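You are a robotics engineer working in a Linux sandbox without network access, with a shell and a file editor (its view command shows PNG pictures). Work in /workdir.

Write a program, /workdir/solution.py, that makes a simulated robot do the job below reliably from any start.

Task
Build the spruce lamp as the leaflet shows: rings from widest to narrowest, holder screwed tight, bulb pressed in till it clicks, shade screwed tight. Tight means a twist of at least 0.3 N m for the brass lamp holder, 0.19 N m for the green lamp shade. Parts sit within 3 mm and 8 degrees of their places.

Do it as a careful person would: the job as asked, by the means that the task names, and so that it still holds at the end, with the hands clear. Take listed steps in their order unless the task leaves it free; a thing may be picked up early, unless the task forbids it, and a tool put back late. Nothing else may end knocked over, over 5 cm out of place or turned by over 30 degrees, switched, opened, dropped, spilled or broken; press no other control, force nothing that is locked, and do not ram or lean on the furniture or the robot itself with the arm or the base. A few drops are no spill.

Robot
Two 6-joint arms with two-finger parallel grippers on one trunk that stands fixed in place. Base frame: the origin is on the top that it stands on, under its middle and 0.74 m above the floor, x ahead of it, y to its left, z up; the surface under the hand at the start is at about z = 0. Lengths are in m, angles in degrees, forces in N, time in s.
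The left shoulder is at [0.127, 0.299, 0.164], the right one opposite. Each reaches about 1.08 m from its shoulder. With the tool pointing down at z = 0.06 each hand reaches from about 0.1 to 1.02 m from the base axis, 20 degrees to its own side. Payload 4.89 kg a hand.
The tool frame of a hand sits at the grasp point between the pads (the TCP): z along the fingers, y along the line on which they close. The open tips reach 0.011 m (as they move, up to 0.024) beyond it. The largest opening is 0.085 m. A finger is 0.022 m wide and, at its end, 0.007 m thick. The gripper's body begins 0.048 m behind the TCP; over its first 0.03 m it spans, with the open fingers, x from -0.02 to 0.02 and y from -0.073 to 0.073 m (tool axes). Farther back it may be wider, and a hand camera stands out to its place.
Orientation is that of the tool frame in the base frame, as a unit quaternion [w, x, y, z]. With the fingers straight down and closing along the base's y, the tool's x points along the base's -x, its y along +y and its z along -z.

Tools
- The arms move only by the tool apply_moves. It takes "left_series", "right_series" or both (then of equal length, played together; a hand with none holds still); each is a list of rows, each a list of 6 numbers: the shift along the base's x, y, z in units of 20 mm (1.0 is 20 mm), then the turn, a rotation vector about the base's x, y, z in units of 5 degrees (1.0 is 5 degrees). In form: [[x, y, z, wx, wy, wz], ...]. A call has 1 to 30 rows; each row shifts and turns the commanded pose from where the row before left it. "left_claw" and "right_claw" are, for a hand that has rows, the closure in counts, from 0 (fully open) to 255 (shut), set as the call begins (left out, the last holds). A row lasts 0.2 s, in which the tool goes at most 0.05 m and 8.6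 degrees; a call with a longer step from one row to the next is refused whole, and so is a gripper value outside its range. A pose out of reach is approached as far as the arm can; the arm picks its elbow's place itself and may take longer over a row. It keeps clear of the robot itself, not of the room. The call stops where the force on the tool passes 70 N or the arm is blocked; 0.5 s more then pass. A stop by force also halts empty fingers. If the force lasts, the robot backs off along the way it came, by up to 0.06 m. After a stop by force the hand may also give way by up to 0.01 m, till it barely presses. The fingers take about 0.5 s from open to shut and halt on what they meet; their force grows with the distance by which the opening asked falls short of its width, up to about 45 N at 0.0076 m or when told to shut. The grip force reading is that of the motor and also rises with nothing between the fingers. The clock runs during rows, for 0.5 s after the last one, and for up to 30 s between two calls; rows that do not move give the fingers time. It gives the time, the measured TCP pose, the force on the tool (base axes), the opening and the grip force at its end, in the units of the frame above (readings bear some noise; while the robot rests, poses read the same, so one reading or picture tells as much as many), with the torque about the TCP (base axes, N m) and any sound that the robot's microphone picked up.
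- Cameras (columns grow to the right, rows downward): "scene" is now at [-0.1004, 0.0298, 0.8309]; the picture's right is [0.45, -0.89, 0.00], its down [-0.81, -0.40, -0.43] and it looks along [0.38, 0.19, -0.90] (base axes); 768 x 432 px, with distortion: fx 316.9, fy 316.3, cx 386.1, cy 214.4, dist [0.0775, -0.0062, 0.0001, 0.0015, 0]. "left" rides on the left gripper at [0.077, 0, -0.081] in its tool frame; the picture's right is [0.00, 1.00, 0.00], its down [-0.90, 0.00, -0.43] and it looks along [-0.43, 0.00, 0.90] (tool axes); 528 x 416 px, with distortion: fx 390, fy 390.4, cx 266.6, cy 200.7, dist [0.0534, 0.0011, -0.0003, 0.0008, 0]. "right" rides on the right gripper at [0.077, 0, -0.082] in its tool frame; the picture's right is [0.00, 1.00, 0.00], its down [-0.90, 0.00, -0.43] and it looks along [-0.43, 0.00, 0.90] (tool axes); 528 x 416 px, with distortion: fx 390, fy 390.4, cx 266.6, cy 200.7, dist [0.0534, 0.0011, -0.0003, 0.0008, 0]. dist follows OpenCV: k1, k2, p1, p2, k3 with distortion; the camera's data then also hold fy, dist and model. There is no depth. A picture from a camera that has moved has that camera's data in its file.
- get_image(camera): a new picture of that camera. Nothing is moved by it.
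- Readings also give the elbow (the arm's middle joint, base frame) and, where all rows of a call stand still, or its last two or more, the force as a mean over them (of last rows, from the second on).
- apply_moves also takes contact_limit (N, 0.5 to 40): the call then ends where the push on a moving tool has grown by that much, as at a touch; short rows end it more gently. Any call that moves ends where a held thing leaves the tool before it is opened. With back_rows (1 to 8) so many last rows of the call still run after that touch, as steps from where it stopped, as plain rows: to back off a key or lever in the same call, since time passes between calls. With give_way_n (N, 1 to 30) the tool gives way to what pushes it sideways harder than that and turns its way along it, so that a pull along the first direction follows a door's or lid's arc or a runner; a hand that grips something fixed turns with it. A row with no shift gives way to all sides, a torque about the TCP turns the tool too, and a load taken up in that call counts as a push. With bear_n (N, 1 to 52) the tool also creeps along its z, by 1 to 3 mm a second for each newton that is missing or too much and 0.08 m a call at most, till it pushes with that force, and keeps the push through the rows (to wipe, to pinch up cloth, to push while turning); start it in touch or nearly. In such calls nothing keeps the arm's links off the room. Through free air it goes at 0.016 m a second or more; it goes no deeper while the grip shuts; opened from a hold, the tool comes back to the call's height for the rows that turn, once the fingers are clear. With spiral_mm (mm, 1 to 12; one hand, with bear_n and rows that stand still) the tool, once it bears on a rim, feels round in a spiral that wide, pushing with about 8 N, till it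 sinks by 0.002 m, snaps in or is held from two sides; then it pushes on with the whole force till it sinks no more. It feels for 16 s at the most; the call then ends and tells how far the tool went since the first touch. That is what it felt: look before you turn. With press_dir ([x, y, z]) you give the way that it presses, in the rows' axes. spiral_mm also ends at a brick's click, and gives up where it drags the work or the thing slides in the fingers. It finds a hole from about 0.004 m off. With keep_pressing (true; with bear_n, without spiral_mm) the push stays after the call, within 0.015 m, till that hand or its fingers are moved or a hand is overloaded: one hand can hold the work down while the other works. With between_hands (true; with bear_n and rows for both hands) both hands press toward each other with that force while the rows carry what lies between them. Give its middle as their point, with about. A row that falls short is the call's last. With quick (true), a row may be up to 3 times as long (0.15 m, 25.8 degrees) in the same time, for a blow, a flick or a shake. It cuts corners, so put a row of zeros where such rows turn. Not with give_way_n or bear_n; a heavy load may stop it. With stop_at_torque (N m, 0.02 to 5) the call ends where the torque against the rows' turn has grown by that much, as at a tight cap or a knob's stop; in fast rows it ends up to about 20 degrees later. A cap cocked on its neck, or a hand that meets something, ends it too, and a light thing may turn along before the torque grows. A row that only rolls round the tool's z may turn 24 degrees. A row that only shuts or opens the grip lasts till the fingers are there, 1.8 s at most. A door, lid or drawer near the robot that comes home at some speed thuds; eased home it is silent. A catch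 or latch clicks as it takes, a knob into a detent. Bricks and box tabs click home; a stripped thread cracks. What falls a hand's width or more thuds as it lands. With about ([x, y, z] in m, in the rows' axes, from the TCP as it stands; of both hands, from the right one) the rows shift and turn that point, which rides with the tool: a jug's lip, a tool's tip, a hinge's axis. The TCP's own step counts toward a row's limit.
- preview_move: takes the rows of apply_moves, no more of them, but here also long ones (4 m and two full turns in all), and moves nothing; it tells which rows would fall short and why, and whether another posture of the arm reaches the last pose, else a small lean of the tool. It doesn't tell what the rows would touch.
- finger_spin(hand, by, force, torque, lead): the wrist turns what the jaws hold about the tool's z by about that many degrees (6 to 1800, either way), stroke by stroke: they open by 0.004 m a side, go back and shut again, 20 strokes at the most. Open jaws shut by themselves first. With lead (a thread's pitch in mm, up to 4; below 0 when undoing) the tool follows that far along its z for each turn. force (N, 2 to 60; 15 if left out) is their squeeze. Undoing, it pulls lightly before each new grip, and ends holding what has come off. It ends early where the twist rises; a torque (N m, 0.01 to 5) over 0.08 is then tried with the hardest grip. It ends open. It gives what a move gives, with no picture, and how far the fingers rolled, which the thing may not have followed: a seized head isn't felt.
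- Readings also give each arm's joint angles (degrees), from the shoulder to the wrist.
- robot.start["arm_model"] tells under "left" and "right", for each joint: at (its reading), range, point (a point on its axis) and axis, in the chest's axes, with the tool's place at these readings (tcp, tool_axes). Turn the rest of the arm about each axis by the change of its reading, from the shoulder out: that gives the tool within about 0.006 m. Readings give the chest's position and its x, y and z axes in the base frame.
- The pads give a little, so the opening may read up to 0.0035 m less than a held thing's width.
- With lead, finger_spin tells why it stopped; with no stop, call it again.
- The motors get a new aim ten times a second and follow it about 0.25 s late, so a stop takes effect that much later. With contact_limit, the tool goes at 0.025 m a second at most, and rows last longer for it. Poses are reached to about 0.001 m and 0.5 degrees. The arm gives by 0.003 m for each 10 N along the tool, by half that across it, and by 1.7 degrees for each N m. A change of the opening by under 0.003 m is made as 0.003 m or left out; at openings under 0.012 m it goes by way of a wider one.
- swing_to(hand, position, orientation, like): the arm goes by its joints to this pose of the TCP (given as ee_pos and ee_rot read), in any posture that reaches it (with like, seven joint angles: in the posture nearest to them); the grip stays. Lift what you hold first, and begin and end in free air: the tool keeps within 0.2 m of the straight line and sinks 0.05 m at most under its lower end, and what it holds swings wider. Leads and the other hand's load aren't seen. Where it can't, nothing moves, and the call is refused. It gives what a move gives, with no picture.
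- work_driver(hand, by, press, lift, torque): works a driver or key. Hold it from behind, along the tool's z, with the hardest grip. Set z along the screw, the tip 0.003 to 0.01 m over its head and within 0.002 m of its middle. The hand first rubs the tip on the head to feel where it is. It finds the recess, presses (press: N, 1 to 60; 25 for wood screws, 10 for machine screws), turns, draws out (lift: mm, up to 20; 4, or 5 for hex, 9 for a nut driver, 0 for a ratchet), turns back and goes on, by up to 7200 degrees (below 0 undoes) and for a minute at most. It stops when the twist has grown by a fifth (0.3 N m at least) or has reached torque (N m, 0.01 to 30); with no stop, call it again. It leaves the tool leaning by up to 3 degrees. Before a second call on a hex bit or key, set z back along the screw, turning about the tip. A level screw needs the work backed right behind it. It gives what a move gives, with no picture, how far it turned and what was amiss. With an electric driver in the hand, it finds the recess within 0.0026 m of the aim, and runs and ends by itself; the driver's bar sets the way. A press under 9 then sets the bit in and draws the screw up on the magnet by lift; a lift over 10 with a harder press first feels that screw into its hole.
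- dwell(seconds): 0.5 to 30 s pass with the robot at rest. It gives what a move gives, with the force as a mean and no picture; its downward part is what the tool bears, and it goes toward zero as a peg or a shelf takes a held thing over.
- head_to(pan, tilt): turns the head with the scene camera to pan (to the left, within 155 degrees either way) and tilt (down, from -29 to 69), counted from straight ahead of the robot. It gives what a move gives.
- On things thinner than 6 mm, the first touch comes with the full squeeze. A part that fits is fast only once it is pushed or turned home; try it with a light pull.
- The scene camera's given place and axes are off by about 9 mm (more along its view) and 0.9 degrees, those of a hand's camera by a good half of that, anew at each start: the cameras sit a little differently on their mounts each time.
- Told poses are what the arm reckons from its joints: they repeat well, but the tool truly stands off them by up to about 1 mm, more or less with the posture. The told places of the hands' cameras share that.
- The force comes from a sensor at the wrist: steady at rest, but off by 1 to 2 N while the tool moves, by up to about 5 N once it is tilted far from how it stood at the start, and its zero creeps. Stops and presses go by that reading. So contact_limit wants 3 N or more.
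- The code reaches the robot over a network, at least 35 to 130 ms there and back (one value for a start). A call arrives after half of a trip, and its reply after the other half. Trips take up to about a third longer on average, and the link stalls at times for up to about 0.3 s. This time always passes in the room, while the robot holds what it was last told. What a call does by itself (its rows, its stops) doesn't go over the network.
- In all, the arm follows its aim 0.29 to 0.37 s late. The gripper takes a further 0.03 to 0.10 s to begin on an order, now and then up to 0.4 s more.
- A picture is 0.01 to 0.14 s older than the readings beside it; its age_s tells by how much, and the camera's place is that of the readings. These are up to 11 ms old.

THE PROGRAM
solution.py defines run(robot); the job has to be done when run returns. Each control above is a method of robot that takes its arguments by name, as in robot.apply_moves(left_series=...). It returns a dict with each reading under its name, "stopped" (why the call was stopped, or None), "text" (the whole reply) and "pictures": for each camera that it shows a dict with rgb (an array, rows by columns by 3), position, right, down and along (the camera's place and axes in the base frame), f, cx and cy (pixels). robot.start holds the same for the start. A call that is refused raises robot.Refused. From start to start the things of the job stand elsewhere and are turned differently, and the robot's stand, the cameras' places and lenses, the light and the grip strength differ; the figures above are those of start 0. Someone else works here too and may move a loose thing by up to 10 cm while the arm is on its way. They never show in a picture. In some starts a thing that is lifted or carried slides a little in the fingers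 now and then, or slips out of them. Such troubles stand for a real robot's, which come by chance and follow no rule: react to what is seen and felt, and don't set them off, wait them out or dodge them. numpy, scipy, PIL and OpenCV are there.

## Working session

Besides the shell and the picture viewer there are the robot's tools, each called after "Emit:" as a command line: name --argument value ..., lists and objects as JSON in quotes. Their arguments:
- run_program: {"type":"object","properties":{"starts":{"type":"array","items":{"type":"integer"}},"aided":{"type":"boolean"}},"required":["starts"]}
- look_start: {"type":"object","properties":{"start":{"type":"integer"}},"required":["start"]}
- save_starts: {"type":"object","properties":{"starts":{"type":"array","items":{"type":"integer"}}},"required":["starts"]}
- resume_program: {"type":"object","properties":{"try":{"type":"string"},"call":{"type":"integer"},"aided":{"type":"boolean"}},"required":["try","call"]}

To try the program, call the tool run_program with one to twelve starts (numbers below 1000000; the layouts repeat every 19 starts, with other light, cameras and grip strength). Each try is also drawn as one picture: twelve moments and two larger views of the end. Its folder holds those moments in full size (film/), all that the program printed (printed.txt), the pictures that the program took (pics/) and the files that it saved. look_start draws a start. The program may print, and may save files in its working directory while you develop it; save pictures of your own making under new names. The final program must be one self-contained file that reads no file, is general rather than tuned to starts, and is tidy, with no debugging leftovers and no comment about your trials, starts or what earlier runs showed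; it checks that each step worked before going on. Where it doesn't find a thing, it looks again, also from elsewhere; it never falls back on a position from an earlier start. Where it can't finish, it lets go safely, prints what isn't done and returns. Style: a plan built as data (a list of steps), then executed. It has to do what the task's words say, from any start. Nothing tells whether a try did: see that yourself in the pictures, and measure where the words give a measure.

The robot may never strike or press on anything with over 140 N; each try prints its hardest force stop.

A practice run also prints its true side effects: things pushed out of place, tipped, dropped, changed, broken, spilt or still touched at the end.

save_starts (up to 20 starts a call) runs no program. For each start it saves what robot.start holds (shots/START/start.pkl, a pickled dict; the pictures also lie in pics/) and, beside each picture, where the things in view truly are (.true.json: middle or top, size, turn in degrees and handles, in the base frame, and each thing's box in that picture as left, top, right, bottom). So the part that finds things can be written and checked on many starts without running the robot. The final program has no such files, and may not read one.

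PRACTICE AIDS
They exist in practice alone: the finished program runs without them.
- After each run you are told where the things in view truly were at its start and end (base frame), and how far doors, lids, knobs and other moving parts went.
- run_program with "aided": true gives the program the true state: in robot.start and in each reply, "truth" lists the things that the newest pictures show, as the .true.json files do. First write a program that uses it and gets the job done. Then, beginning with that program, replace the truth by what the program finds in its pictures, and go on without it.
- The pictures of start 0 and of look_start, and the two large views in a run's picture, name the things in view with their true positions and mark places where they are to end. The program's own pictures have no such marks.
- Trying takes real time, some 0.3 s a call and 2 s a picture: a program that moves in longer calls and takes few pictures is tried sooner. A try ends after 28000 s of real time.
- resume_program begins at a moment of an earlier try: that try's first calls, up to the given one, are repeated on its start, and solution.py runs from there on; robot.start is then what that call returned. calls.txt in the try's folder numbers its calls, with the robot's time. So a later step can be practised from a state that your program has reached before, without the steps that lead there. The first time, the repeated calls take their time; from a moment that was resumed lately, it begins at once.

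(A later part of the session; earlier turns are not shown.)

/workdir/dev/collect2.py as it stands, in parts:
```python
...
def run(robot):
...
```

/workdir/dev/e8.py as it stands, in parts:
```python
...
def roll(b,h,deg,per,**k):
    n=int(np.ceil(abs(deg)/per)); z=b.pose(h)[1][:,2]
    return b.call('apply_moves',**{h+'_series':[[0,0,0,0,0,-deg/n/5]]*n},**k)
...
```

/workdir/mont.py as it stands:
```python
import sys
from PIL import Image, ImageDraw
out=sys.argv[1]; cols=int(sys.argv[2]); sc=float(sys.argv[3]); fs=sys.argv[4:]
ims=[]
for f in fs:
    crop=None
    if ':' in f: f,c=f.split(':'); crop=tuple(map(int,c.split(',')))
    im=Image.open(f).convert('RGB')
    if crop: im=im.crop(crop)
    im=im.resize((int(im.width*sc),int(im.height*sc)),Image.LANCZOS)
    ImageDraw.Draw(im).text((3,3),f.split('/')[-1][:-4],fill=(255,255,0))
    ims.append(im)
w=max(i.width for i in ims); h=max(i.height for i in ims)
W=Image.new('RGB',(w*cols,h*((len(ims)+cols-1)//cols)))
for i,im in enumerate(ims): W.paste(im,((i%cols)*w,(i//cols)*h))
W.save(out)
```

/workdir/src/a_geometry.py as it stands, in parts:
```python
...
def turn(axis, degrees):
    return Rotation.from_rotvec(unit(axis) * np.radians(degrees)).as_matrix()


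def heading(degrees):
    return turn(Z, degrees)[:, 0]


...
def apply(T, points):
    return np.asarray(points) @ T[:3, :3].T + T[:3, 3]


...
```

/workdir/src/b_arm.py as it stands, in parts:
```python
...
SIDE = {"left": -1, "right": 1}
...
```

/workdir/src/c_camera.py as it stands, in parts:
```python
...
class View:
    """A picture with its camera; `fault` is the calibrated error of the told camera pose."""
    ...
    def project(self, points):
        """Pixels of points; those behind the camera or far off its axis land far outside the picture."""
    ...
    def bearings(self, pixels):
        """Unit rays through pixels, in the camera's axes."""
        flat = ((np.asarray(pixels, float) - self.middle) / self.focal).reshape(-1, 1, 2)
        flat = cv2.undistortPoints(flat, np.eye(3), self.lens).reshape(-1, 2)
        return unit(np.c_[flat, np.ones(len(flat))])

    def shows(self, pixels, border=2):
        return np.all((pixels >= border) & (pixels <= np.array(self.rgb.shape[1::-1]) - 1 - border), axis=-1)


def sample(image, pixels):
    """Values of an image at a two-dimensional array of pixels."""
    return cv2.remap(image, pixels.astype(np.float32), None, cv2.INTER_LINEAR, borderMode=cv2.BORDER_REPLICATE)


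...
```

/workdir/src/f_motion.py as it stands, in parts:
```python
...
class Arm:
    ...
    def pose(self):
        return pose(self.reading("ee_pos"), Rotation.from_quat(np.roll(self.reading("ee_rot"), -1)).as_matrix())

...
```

```bash
cd /workdir; ls runs/013_start5/pics | tr '\n' ' '; cat runs/013_start5/pics/$(ls runs/013_start5/pics | grep left.json | tail -1); echo; head -c 1500 runs/013_start5/calls.txt; cat runs/013_start14/log.txt
```

```text
000_left.json 000_left.png 000_right.json 000_right.png 000_scene.json 000_scene.png 008_left.json 008_left.png 012_left.json 012_left.png 015_left.json 015_left.png 019_left.json 019_left.png 022_left.json 022_left.png 026_left.json 026_left.png 029_left.json 029_left.png 033_left.json 033_left.png 037_left.json 037_left.png 040_left.json 040_left.png 044_left.json 044_left.png 047_left.json 047_left.png 051_left.json 051_left.png 054_left.json 054_left.png 058_left.json 058_left.png 061_left.json 061_left.png 065_left.json 065_left.png 068_left.json 068_left.png 072_left.json 072_left.png 076_left.json 076_left.png 079_left.json 079_left.png 083_left.json 083_left.png 087_left.json 087_left.png {"position": [0.0656, 0.0779, 0.1864], "right": [-0.8421, -0.5393, -0.0026], "down": [-0.4886, 0.7611, 0.4266], "along": [-0.2281, 0.3606, -0.9044], "f": 390.0, "cx": 266.6, "cy": 200.7, "fy": 390.4, "dist": [0.0534, 0.0011, -0.0003, 0.0008, 0], "model": "radial", "age_s": 0.034}
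1 1.4 s apply_moves
2 2.5 s apply_moves
3 2.7 s preview_move
4 6.4 s apply_moves
5 6.6 s preview_move
6 10.9 s apply_moves
7 11.0 s get_image
8 11.2 s preview_move
9 13.3 s apply_moves
10 13.5 s get_image
11 13.6 s preview_move
12 15.6 s apply_moves
13 15.7 s get_image
14 15.9 s preview_move
15 19.2 s apply_moves
16 19.4 s get_image
17 19.6 s preview_move
18 22.9 s apply_moves
19 23.0 s get_image
20 23.2 s preview_move
21 25.3 s apply_moves
22 25.4 s get_image
23 25.6 s preview_move
24 27.5 s apply_moves
25 27.7 s get_image
26 27.9 s preview_move
27 31.2 s apply_moves
28 31.3 s get_image
29 31.6 s preview_move
30 37.7 s apply_moves
31 37.9 s get_image
32 38.0 s preview_move
33 39.4 s apply_moves
34 39.5 s get_image
35 39.8 s preview_move
36 45.7 s apply_moves
37 45.8 s get_image
38 46.0 s preview_move
39 47.3 s apply_moves
40 47.4 s get_image
41 47.8 s preview_move
42 52.5 s apply_moves
43 52.6 s get_image
44 52.8 s preview_move
45 55.7 s apply_moves
46 55.9 s get_image
47 56.1 s preview_move
48 60.0 s apply_moves
49 60.1 s get_image
50 60.3 s preview_move
51 62.0 s apply_moves
52 62.2 s get_image
53 62.5 s preview_move
54 67.0 s apply_moves
55 67.2 s get_image
56 67.4 s preview_move
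57 71.7 s apply_moves
58 71.9 s get_image
59 72.1 s preview_move
60 75.8 s apply_moves
61 76.0 s get_image
62 76.2 s preview_move
63 77.7 s apply_moves
64 77.8 s get_image
65 78.0 s preview_move
66 81.8 s apply_moves
67 81.9 s get_image
68 82.0 s preview_move
69 83.4 s apply_moves
70 83.5 s get_iporcelain scale ring 0.046 2 37.5
porcelain scale ring 0.059 2 45.4
porcelain scale ring 0.027 2 51.8
porcelain scale ring 0.033 2 57.9
porcelain scale ring 0.04 2 62.0
lamp foot 0.09 2 74.3
brass lamp holder 0.04 2 82.5
porcelain scale ring 0.052 2 95.7
yellow push-in bulb 0.018 2 104.5
green lamp shade 0.056 2 111.8
```

```bash
cd /workdir; cat > dev/data.py <<'E'
import glob,json,pickle,os,re,sys,time
def load(*names):
    g={}
    exec(''.join(open('/workdir/src/'+f).read() for f in sorted(os.listdir('/workdir/src')) if f[0] in names[0]),g)
    return g
def pictures(folder,cam='left'):
    import cv2,numpy as np
    out=[]
    for f in sorted(glob.glob(f'{folder}/pics/*_{cam}.json')):
        p=json.load(open(f)); p['rgb']=cv2.imread(f[:-4]+'png')[...,::-1].copy(); p['file']=f[:-4]+'png'; out.append(p)
    return out
def truth(layout):
    seen={}
    L=[t for c in ['scene','left','right'] for t in json.load(open(f'/workdir/shots/{layout}/pics/000_{c}.true.json'))['things']]
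    for f in glob.glob(f'/workdir/runs/01[014]_start{layout}/log.pkl'):
        L+=[t for e in pickle.load(open(f,'rb'))['log'] for t in e['truth']]
    for t in L:
        if 'size' in t: seen[(t['name'],t['size'][0])]=t
    return seen
E
cat > /tmp/t.py <<'E'
from dev.data import *
globals().update(load('abc'))
for h in SIDE:
  out=[]
  for s in range(19):
    d=pickle.load(open(f'/workdir/shots/{s}/start.pkl','rb'))
    T=pose(d[h+'_ee_pos'],Rotation.from_quat(np.roll(d[h+'_ee_rot'],-1)).as_matrix())
    C=np.linalg.inv(T)@View(d['pictures'][h]).told
    out.append(np.r_[C[:3,3]*1000,Rotation.from_matrix(C[:3,:3]).as_euler('ZXY',degrees=True)])
  print(h,np.round(np.mean(out,0),2),np.round(np.std(out,0),2)); print(np.round(out[:5],2))
E
PYTHONPATH=. python /tmp/t.py
python - <<'E'
import glob,subprocess
fs=[]
for s in [5,8,16]:
    fs+=sorted(glob.glob(f'/workdir/runs/013_start{s}/pics/*_left.png'))[9:][::2][:8]
subprocess.run(['python','mont.py','m.png','6','0.5']+fs[:24])
E
```

```text
Traceback (most recent call last):
  File "/tmp/t.py", line 2, in <module>
    globals().update(load('abc'))
                     ~~~~^^^^^^^
  File "/workdir/dev/data.py", line 4, in load
    exec(''.join(open('/workdir/src/'+f).read() for f in sorted(os.listdir('/workdir/src')) if f[0] in names[0]),g)
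    ~~~~^^^^^^^^^^^^^^^^^^^^^^^^^^^^^^^^^^^^^^^^^^^^^^^^^^^^^^^^^^^^^^^^^^^^^^^^^^^^^^^^^^^^^^^^^^^^^^^^^^^^^^^^^^^
  File "<string>", line 7, in <module>
ModuleNotFoundError: No module named 'cv2'
```

View /workdir/m.png

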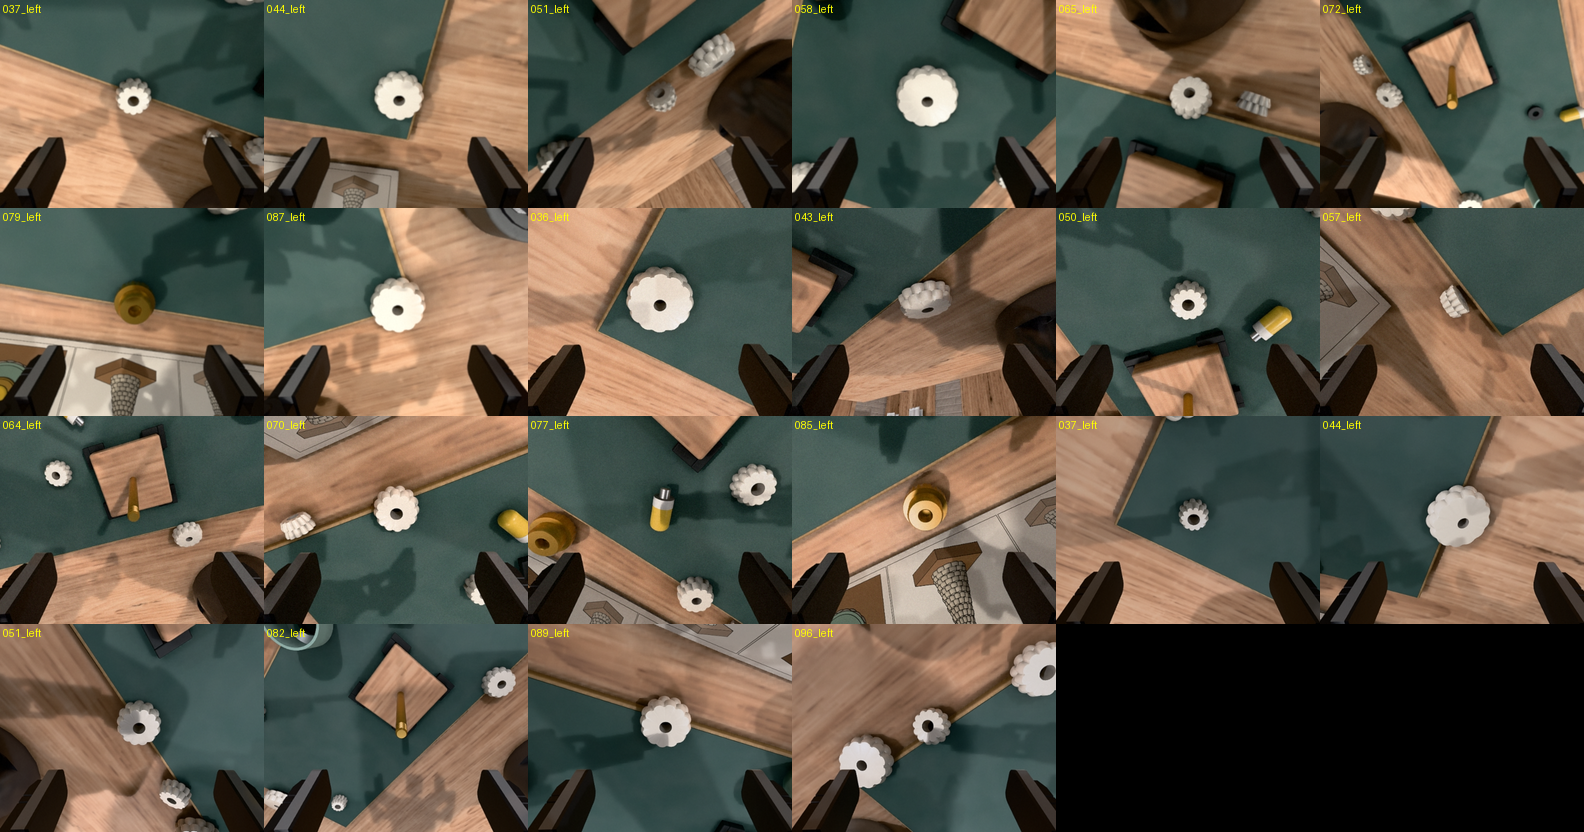

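```bash
cd /workdir; cp /tmp/t.py dev/t.py; sed -i 's/from dev.data/from data/' dev/t.py; python dev/t.py; R=runs/013_start; python mont.py m.png 4 3 ${R}8/pics/057_left.png:200,130,330,260 ${R}5/pics/065_left.png:335,140,465,270 ${R}5/pics/051_left.png:200,130,330,260 ${R}8/pics/043_left.png:200,120,330,250 ${R}8/pics/036_left.png:200,110,330,240 ${R}16/pics/037_left.png:210,130,340,260 ${R}8/pics/050_left.png:370,160,500,290 ${R}8/pics/085_left.png:200,120,330,250; ls runs/007_start14/*.png runs/009_start14/*.png | tr '\n' ' '
```

```text
left [ 7.780e+01 -9.000e-02 -8.056e+01  8.998e+01 -2.548e+01 -1.000e-02] [0.16 0.17 0.15 0.05 0.04 0.05]
[[ 7.790e+01 -1.000e-01 -8.070e+01  9.004e+01 -2.552e+01  3.000e-02]
 [ 7.750e+01 -3.000e-01 -8.090e+01  8.996e+01 -2.552e+01  4.000e-02]
 [ 7.760e+01 -4.000e-02 -8.070e+01  9.005e+01 -2.543e+01 -8.000e-02]
 [ 7.800e+01  1.000e-01 -8.050e+01  9.003e+01 -2.544e+01 -0.000e+00]
 [ 7.780e+01 -2.000e-01 -8.040e+01  8.995e+01 -2.547e+01  5.000e-02]]
right [ 7.701e+01  8.000e-02 -7.972e+01  9.000e+01 -2.548e+01 -0.000e+00] [0.24 0.14 0.49 0.05 0.04 0.04]
[[ 7.680e+01  3.000e-01 -7.970e+01  9.008e+01 -2.559e+01  4.000e-02]
 [ 7.720e+01  1.000e-01 -7.970e+01  8.997e+01 -2.554e+01  2.000e-02]
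 [ 7.684e+01  0.000e+00 -7.985e+01  9.003e+01 -2.542e+01 -3.000e-02]
 [ 7.720e+01 -2.500e-01 -7.950e+01  8.996e+01 -2.547e+01  2.000e-02]
 [ 7.720e+01  2.000e-01 -7.980e+01  8.995e+01 -2.548e+01 -0.000e+00]]
runs/007_start14/film.png runs/007_start14/h1.png runs/007_start14/h2_0.png runs/007_start14/h2_1.png runs/007_start14/h2_2.png runs/007_start14/h2_3.png runs/007_start14/h2_4.png runs/007_start14/h2_5.png runs/007_start14/h2_6.png runs/007_start14/h2_7.png runs/009_start14/b_done.png runs/009_start14/b_grip.png runs/009_start14/b_in.png runs/009_start14/b_near.png runs/009_start14/b_over.png runs/009_start14/b_pre.png runs/009_start14/b_side.png runs/009_start14/b_side2.png runs/009_start14/b_sweep.png runs/009_start14/b_touch.png runs/009_start14/film.png runs/009_start14/s_done.png runs/009_start14/s_grip.png runs/009_start14/s_near.png runs/009_start14/s_over.png runs/009_start14/s_pre.png runs/009_start14/s_side.png runs/009_start14/s_side2.png 
```

View /workdir/m.png

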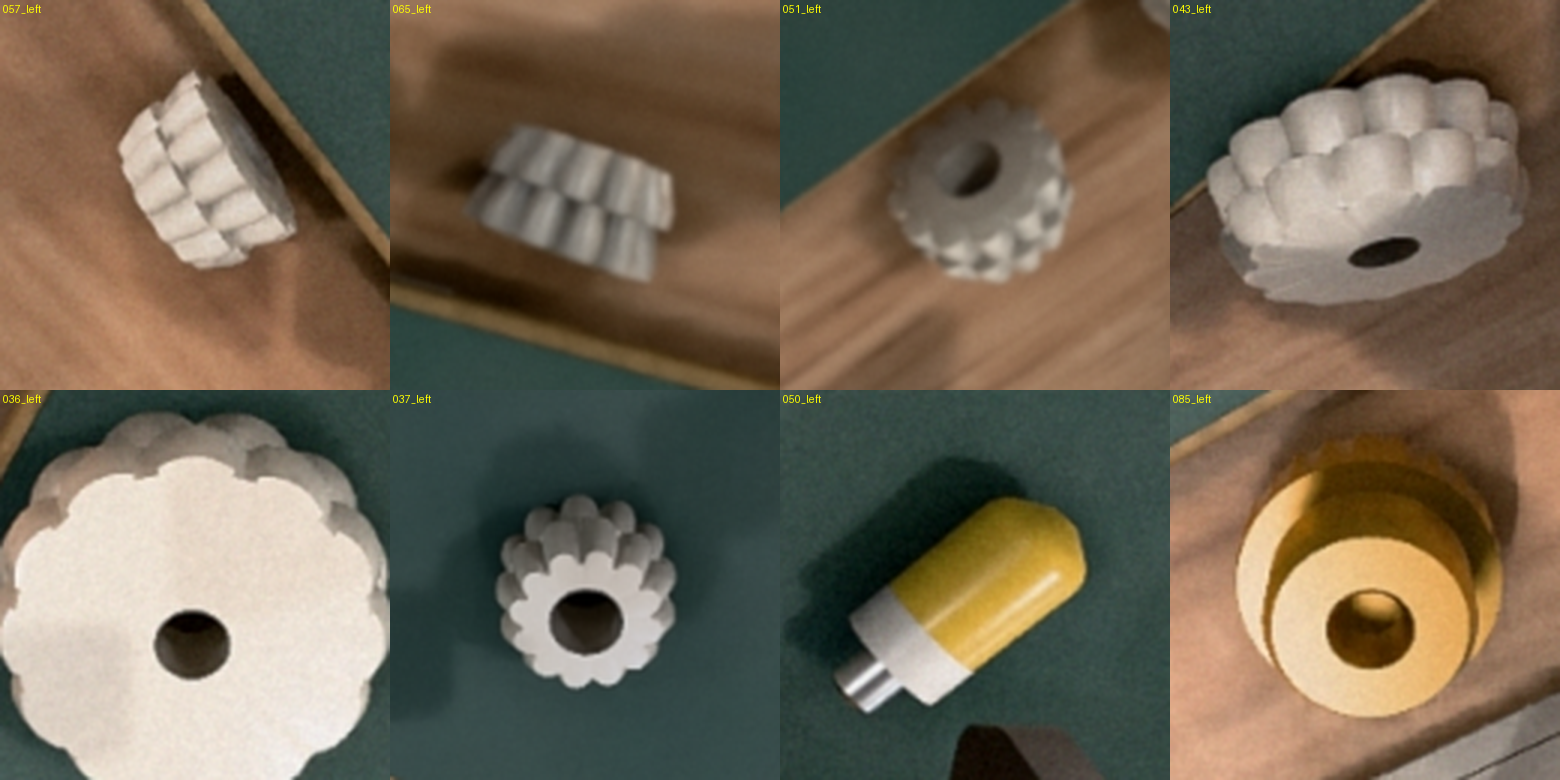

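```bash
cd /workdir; cat > dev/t.py <<'E'
from data import *
globals().update(load('abc'))
def feats(v):
    g=cv2.cvtColor(v.rgb,cv2.COLOR_RGB2GRAY); m=np.full(g.shape,255,'u1'); m[262:,:150]=0; m[262:,380:]=0
    k,d=cv2.SIFT_create(1500,contrastThreshold=0.006,edgeThreshold=15,enable_precise_upscale=True).detectAndCompute(g,m)
    px=np.array([p.pt for p in k]); c=sample(cv2.blur(v.rgb,(9,9)),px[None])[0].astype(float)
    wood=(c[:,0]>1.12*c[:,1])&(c[:,2]>0.5*c[:,0])
    return v.bearings(px),d,wood
def meet(ea,da,eb,db):
    n=np.cross(da,db); nn=(n*n).sum(-1)+1e-9; t=(np.cross(eb-ea,db)*n).sum(-1)/nn
    return ea+t[:,None]*da,((eb-ea)*n).sum(-1)/np.sqrt(nn)
def matches(V):
    F=[feats(v) for v in V]; M=[]
    for i in range(len(V)):
        for j in range(i):
            m=[a for a,b in cv2.BFMatcher().knnMatch(F[i][1],F[j][1],k=2) if a.distance<0.8*b.distance]
            M+=[(i,j,*F[i][0][a.queryIdx],*F[j][0][a.trainIdx],F[i][2][a.queryIdx]) for a in m]
    return np.array(M)
def fault(x): return pose(x[:3]/1000,Rotation.from_rotvec(x[3:],degrees=True).as_matrix())
def solve(V,M):
    told=np.array([v.told for v in V]); i,j=M[:,0].astype(int),M[:,1].astype(int); wood=M[:,8]>0
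    def rays(x):
        P=told@fault(x)
        return P[i,:3,3],np.einsum('nab,nb->na',P[i,:3,:3],M[:,2:5]),P[j,:3,3],np.einsum('nab,nb->na',P[j,:3,:3],M[:,5:8])
    def res(x):
        ea,da,eb,db=rays(x); p,g=meet(ea,da,eb,db)
        return 1000*((ea-da*(ea[:,2]/da[:,2])[:,None])-(eb-db*(eb[:,2]/db[:,2])[:,None]))[:,:2],1000*g,p
    x=np.zeros(6)
    for gate,sc in[(40,5),(8,1.5),(2.5,0.5)]:
        f,g,p=res(x); on=wood&(np.linalg.norm(f,axis=1)<gate)&(p[:,2]<0.02); off=~wood&(np.abs(g)<gate)&(p[:,2]>-0.02)&(p[:,2]<0.3)
        def r(x):
            f,g,p=res(x); return np.r_[f[on].ravel(),g[off],x/[5,5,5,.5,.5,.5]*0.3]
        s=least_squares(r,x,loss='cauchy',f_scale=sc); x=s.x
    return x,on.sum(),off.sum(),np.median(np.abs(s.fun))
np.set_printoptions(suppress=True,precision=2,linewidth=200)
if __name__=='__main__':
  for d in sorted(glob.glob('runs/010_start*')+glob.glob('runs/013_start*')):
    V=[View(p) for p in pictures(d)[1:]]
    t=time.time(); M=matches(V[:8]); a=solve(V[:8],M); t=time.time()-t
    print(d,len(V),*a,round(t,1))
    if len(V)>10: print('     all              ',*solve(V,matches(V)))
E
python dev/t.py
```

```text
runs/010_start0 8 [ 1.03 -1.51  1.99  0.52  0.11 -0.23] 419 420 0.5019083957058523 1.5
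runs/010_start1 8 [ 0.03  4.18  3.21 -0.32 -0.1  -0.33] 347 480 0.5257303399849611 1.2
runs/010_start5 8 [-0.88  1.02 -3.05 -0.39  0.21  0.15] 679 562 0.48638147152208083 1.7
runs/010_start7 8 [ 3.31 -1.28 -7.09 -0.15  0.51  0.11] 564 578 0.44807956136994065 1.7
runs/013_start0 23 [ 1.56 -1.89  2.61  0.49  0.04 -0.27] 516 416 0.5142186385596048 1.5
     all               [ 1.48 -1.91  2.15  0.48  0.06 -0.29] 1553 1040 0.5300923779358591
runs/013_start14 28 [ 1.37  1.43  6.16  0.11  0.18 -0.39] 820 415 0.3778138011968357 1.2
     all               [ 1.18  0.94  6.18  0.05  0.21 -0.4 ] 4646 1594 0.3814683431110355
runs/013_start15 5 [-0.33 -0.62  4.58 -0.23  0.02  0.37] 245 106 0.4798919830813584 0.5
runs/013_start16 19 [-2.24 -2.32  3.33 -0.33 -0.55  0.06] 1010 502 0.4226316931232599 1.1
     all               [-2.39 -2.56  3.56 -0.35 -0.53  0.09] 2954 784 0.39727893536864456
runs/013_start18 23 [-0.52 -2.68 -2.16 -0.49 -0.35 -0.36] 549 385 0.5042654083460552 1.2
     all               [-0.65 -2.98 -2.19 -0.52 -0.34 -0.36] 2507 1438 0.4837639481721281
runs/013_start2 5 [ 0.33  1.35  1.09  0.06 -0.31  0.06] 369 143 0.5858652894985966 0.7
runs/013_start3 5 [ -3.96   0.94 -10.86   0.24  -0.22   0.7 ] 401 152 0.40232480193637044 0.7
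runs/013_start5 23 [-1.03  0.59 -3.37 -0.44  0.24  0.13] 688 538 0.46727753659027615 1.8
     all               [-1.07  0.75 -3.4  -0.42  0.24  0.15] 2539 1549 0.4618622321679311
runs/013_start6 23 [ 1.55  1.44 -3.49 -0.09  0.2  -0.04] 430 549 0.4839102381995263 1.7
     all               [ 1.33  1.2  -3.44 -0.12  0.23 -0.04] 1925 1509 0.4527434118504212
runs/013_start7 22 [ 2.81 -0.96 -7.07 -0.11  0.57  0.08] 581 529 0.426015546626556 1.4
     all               [ 2.88 -1.49 -6.95 -0.18  0.56  0.12] 2921 1551 0.4290260581849281
runs/013_start8 27 [-0.66  4.23  8.38 -0.35  0.42  0.18] 305 387 0.5491224178128029 1.2
     all               [-1.07  3.28  9.41 -0.45  0.47  0.19] 1897 1507 0.5359241496628031
runs/013_start9 22 [-0.55 -2.75  5.89  0.03 -0.27  0.32] 374 405 0.5395269944170497 1.3
     all               [-0.76 -2.24  5.14  0.08 -0.25  0.34] 1523 1097 0.5276780424298819
```

```bash
cd /workdir; cp dev/t.py dev/calib0.py; cat > dev/t.py <<'E'
from calib0 import *
D={}
for d in sorted(glob.glob('runs/010_start1')+glob.glob('runs/013_start*')):
    P=pictures(d)[1:]; V=[View(p) for p in P]
    x=solve(V,matches(V))[0]; lay=int(d.split('start')[1])
    D[lay]=dict(pics=P,fault=fault(x),truth=truth(lay),dir=d)
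pickle.dump(D,open('dev/set1.pkl','wb'))
S={}
rng=np.random.default_rng(0)
for lay,e in D.items():
    for p in e['pics']:
        v=View(p,fault=e['fault']); im=cv2.GaussianBlur(v.rgb,(0,0),0.8)
        for (n,sz),t in e['truth'].items():
            c=np.array(t['centre']); th=rng.uniform(0,6.28,40); circ=np.c_[np.cos(th),np.sin(th),0*th]
            if 'ring' in n and t['tilt']==0: L={'ring':c+circ*(sz/2-0.0055)+0.008*Z,'ringside':c+circ*(sz/2-0.004)-0.002*Z}
            elif 'holder' in n and t['tilt']==0: L={'holder':c+circ*rng.uniform(0.008,0.016,(40,1))}
            elif 'shade' in n and t['tilt']==0: L={'shade':c+circ*0.022+rng.uniform(-0.015,0.02,(40,1))*Z}
            elif 'bulb' in n:
                a=heading(t['yaw']+90); q=[c+s*a*0.008+circ*0.004 for s in(1,-1)]
                col=[sample(im,v.project(x)[None])[0].astype(float).mean(0) for x in q]; L={'bulb':q[int(col[0][2]/col[0][0]>col[1][2]/col[1][0])]}
            elif 'board' in n:
                B=pose([*c[:2],0.012],turn(Z,t['yaw'])); L={'board':apply(B,np.c_[rng.uniform(-.29,.29,200),rng.uniform(-.12,.12,200),np.zeros(200)]),'wood':apply(B,np.c_[rng.uniform(-.4,.4,200),rng.choice([-1,1],200)*rng.uniform(.14,.17,200),np.zeros(200)-.012])}
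            else: continue
            for k,q in L.items():
                px=v.project(q); ok=v.shows(px)&~((px[:,1]>255)&(np.abs(px[:,0]-266)>110))
                if ok.any(): S.setdefault((k,lay),[]).append(sample(im,px[ok][None])[0])
img=np.full((900,1500,3),255,'u1'); col=dict(ring=(0,0,0),ringside=(128,128,128),holder=(0,100,200),shade=(0,220,0),bulb=(0,230,230),board=(160,80,0),wood=(120,120,255))
for k in col:
    out=[]
    for lay in D:
        if (k,lay) not in S: continue
        c=np.log(np.vstack(S[k,lay]).astype(float)+4); a,b=c[:,0]-c[:,1],c[:,2]-c[:,1]; out.append([np.median(a),np.median(b),np.exp(np.median(c[:,1]))])
        for i in rng.choice(len(a),250):
            cv2.circle(img,(int(375+a[i]*500),int(200-b[i]*300)),1,col[k],-1); cv2.circle(img,(int(1125+a[i]*500),int(880-(c[i,1]-2.5)*280)),1,col[k],-1)
    print(k); print(np.array(out).T)
for x in np.arange(-.6,.7,.2):
    for o in (375,1125): cv2.line(img,(int(o+x*500),0),(int(o+x*500),900),(200,200,200)); cv2.putText(img,f'{x:.1f}',(int(o+x*500),890),0,.4,(0,0,0))
for y in np.arange(-2.2,.7,.2): cv2.line(img,(0,int(200-y*300)),(750,int(200-y*300)),(200,200,200)); cv2.putText(img,f'{y:.1f}',(0,int(200-y*300)),0,.4,(0,0,0))
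for y in [20,40,80,160,255]: cv2.putText(img,str(y),(760,int(880-(np.log(y)-2.5)*280)),0,.4,(0,0,0))
cv2.imwrite('m.png',img)
E
python dev/t.py
```

```text
ring
[[  0.04   0.04   0.02   0.05   0.03   0.04   0.01   0.06   0.04   0.04   0.07   0.05  -0.01]
 [ -0.06  -0.06  -0.05  -0.04  -0.03  -0.05  -0.01  -0.07  -0.07  -0.04  -0.09  -0.06  -0.01]
 [227.   233.   213.   237.   214.   223.   237.   240.   238.   244.   223.   221.   232.  ]]
ringside
[[  0.05   0.05   0.03   0.05   0.04   0.04   0.01   0.06   0.04   0.05   0.08   0.06  -0.01]
 [ -0.07  -0.07  -0.06  -0.05  -0.03  -0.06  -0.03  -0.07  -0.08  -0.05  -0.11  -0.07  -0.03]
 [208.   205.   195.   209.   189.5  184.   193.   207.   212.   214.   188.   199.   193.  ]]
holder
[[ 0.34  0.29  0.29  0.32  0.33  0.29  0.34  0.35  0.25]
 [-1.44 -1.23 -1.46 -1.31 -1.41 -1.41 -1.39 -1.36 -1.4 ]
 [80.   89.   71.   83.5  79.   80.   76.   78.   76.  ]]
shade
[[-0.19 -0.2  -0.23 -0.2  -0.22 -0.2  -0.24 -0.19 -0.21 -0.26]
 [-0.12 -0.14 -0.1  -0.06 -0.06 -0.12 -0.13 -0.09 -0.11 -0.06]
 [94.   91.   82.   97.   95.   87.   93.   97.   81.5  99.  ]]
bulb
[[  0.19   0.19   0.19   0.18   0.18   0.18   0.15   0.22   0.2    0.18   0.22   0.21   0.12]
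 [ -0.69  -0.65  -0.78  -0.63  -0.65  -0.64  -0.56  -0.78  -0.83  -0.66  -0.65  -0.81  -0.54]
 [196.   200.   181.   208.5  187.   202.   215.   188.5  191.5  203.   192.   182.   200.  ]]
board
[[ -0.24  -0.25  -0.3   -0.24  -0.29  -0.28  -0.23  -0.28  -0.25  -0.22  -0.31]
 [ -0.07  -0.06  -0.05  -0.04  -0.02  -0.02  -0.06  -0.08  -0.04  -0.1   -0.02]
 [ 99.    98.    81.   106.    85.    98.    98.    91.   101.    87.    94.  ]]
wood
[[  0.29   0.29   0.27   0.29   0.27   0.27   0.31   0.28   0.29   0.33   0.24]
 [ -0.26  -0.25  -0.24  -0.24  -0.22  -0.21  -0.25  -0.27  -0.24  -0.3   -0.22]
 [145.   141.   131.   152.   126.   150.   135.   141.   151.   133.   147.  ]]
```

View /workdir/m.png

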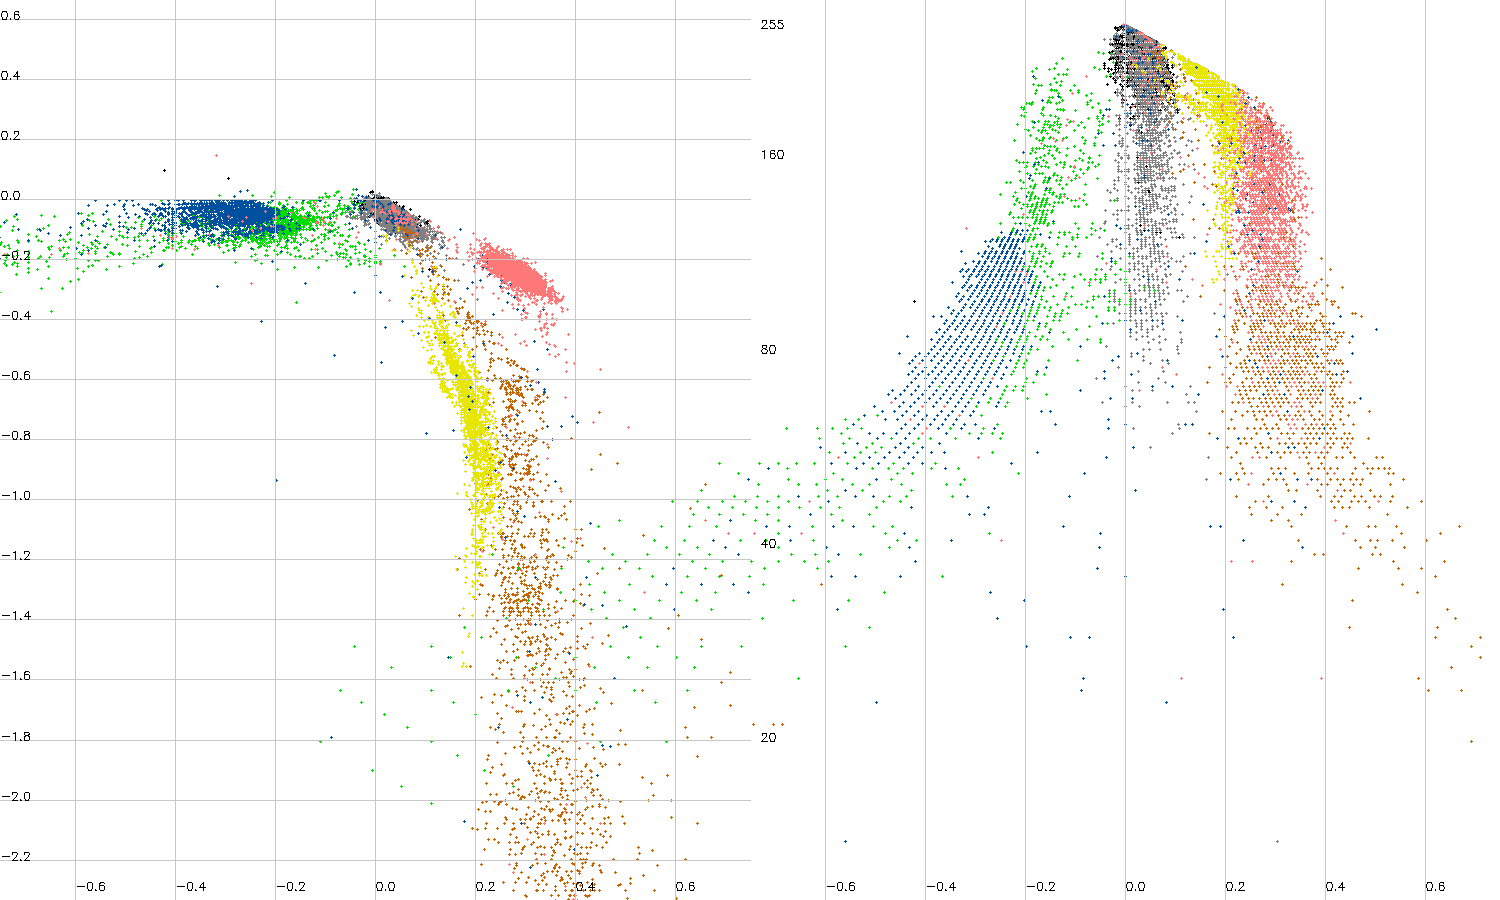

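```bash
cd /workdir; cat > dev/t.py <<'E'
from data import *
globals().update(load('abc'))
D=pickle.load(open('dev/set1.pkl','rb'))
def ramp(x,a,b): return np.clip((x-a)/(b-a),0,1)
rows=[]
for lay in [0,7,8,16,6,18]:
    e=D[lay]; V=[View(p,fault=e['fault']) for p in e['pics']]
    c=np.log(np.vstack([cv2.blur(v.rgb,(5,5))[::4,::4].reshape(-1,3) for v in V[:8]])+4.0)
    a,b,l=c[:,0]-c[:,1],c[:,2]-c[:,1],c[:,1]
    wood=(a>0.18)&(a<0.42)&(b>-0.4)&(l>np.log(90))&(l<np.log(180))
    gain=np.exp([0.285-np.median(a[wood]),0,-0.25-np.median(b[wood])])
    sh=np.array(e['truth'][('green lamp shade',0.056)]['centre']); tiles=[]
    bd=(a<-0.15)&(l>np.log(60)); px=np.exp(c[bd])*gain
    print(lay,np.round(gain,3),[np.round(np.median((px[:,1:2]-px[:,[0,2]])[(px[:,1]>lo)&(px[:,1]<lo+15)],0),1) for lo in (60,80,100,115)])
    for v in V:
        p=v.project(sh)
        if not v.shows(p,50): continue
        im=cv2.GaussianBlur(v.rgb.astype('f4')*gain.astype('f4'),(0,0),1.5)
        r,g,bb=np.moveaxis(im,-1,0); m=ramp((g-bb)/(g+30),0.0,0.13)*ramp(g-r,3,10)
        x,y=p.astype(int); cut=lambda I:I[y-50:y+50,x-50:x+50]
        tiles.append(np.vstack([cut(v.rgb),np.repeat(cut(m*255).astype('u1')[...,None],3,2)]))
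    tiles=(tiles+[tiles[0]*0]*7)[:7]; rows.append(np.hstack(tiles))
cv2.imwrite('m.png',cv2.resize(np.vstack([np.hstack(rows[i:i+2]) for i in (0,2,4)])[...,::-1],None,fx=1.15,fy=1.15))
E
python dev/t.py
```

```text
0 [1.011 1.    0.995] [array([19.5,  5.4]), array([20.3,  5.5]), array([21.1,  6.5]), array([22. ,  7.6])]
7 [0.976 1.    1.033] [array([19.3,  5.8]), array([18.8,  5.5]), array([20.1,  6. ]), array([20.6, 12.3])]
8 [1.006 1.    0.996] [array([18.7,  5.3]), array([19.6,  6.3]), array([20.5,  6.5]), array([22.4,  7.5])]
16 [1.028 1.    0.959] [array([19.7,  4.8]), array([19.3,  5.5]), array([20.8,  6.1]), array([19.3,  9.9])]
6 [1.007 1.    0.981] [array([20.7,  5.1]), array([20.6,  5.6]), array([22.4,  5.9]), array([23.4,  6.1])]
18 [1.02  1.    0.984] [array([21.,  5.]), array([20.6,  5.3]), array([21.3,  5.7]), array([20.1,  7.7])]
```

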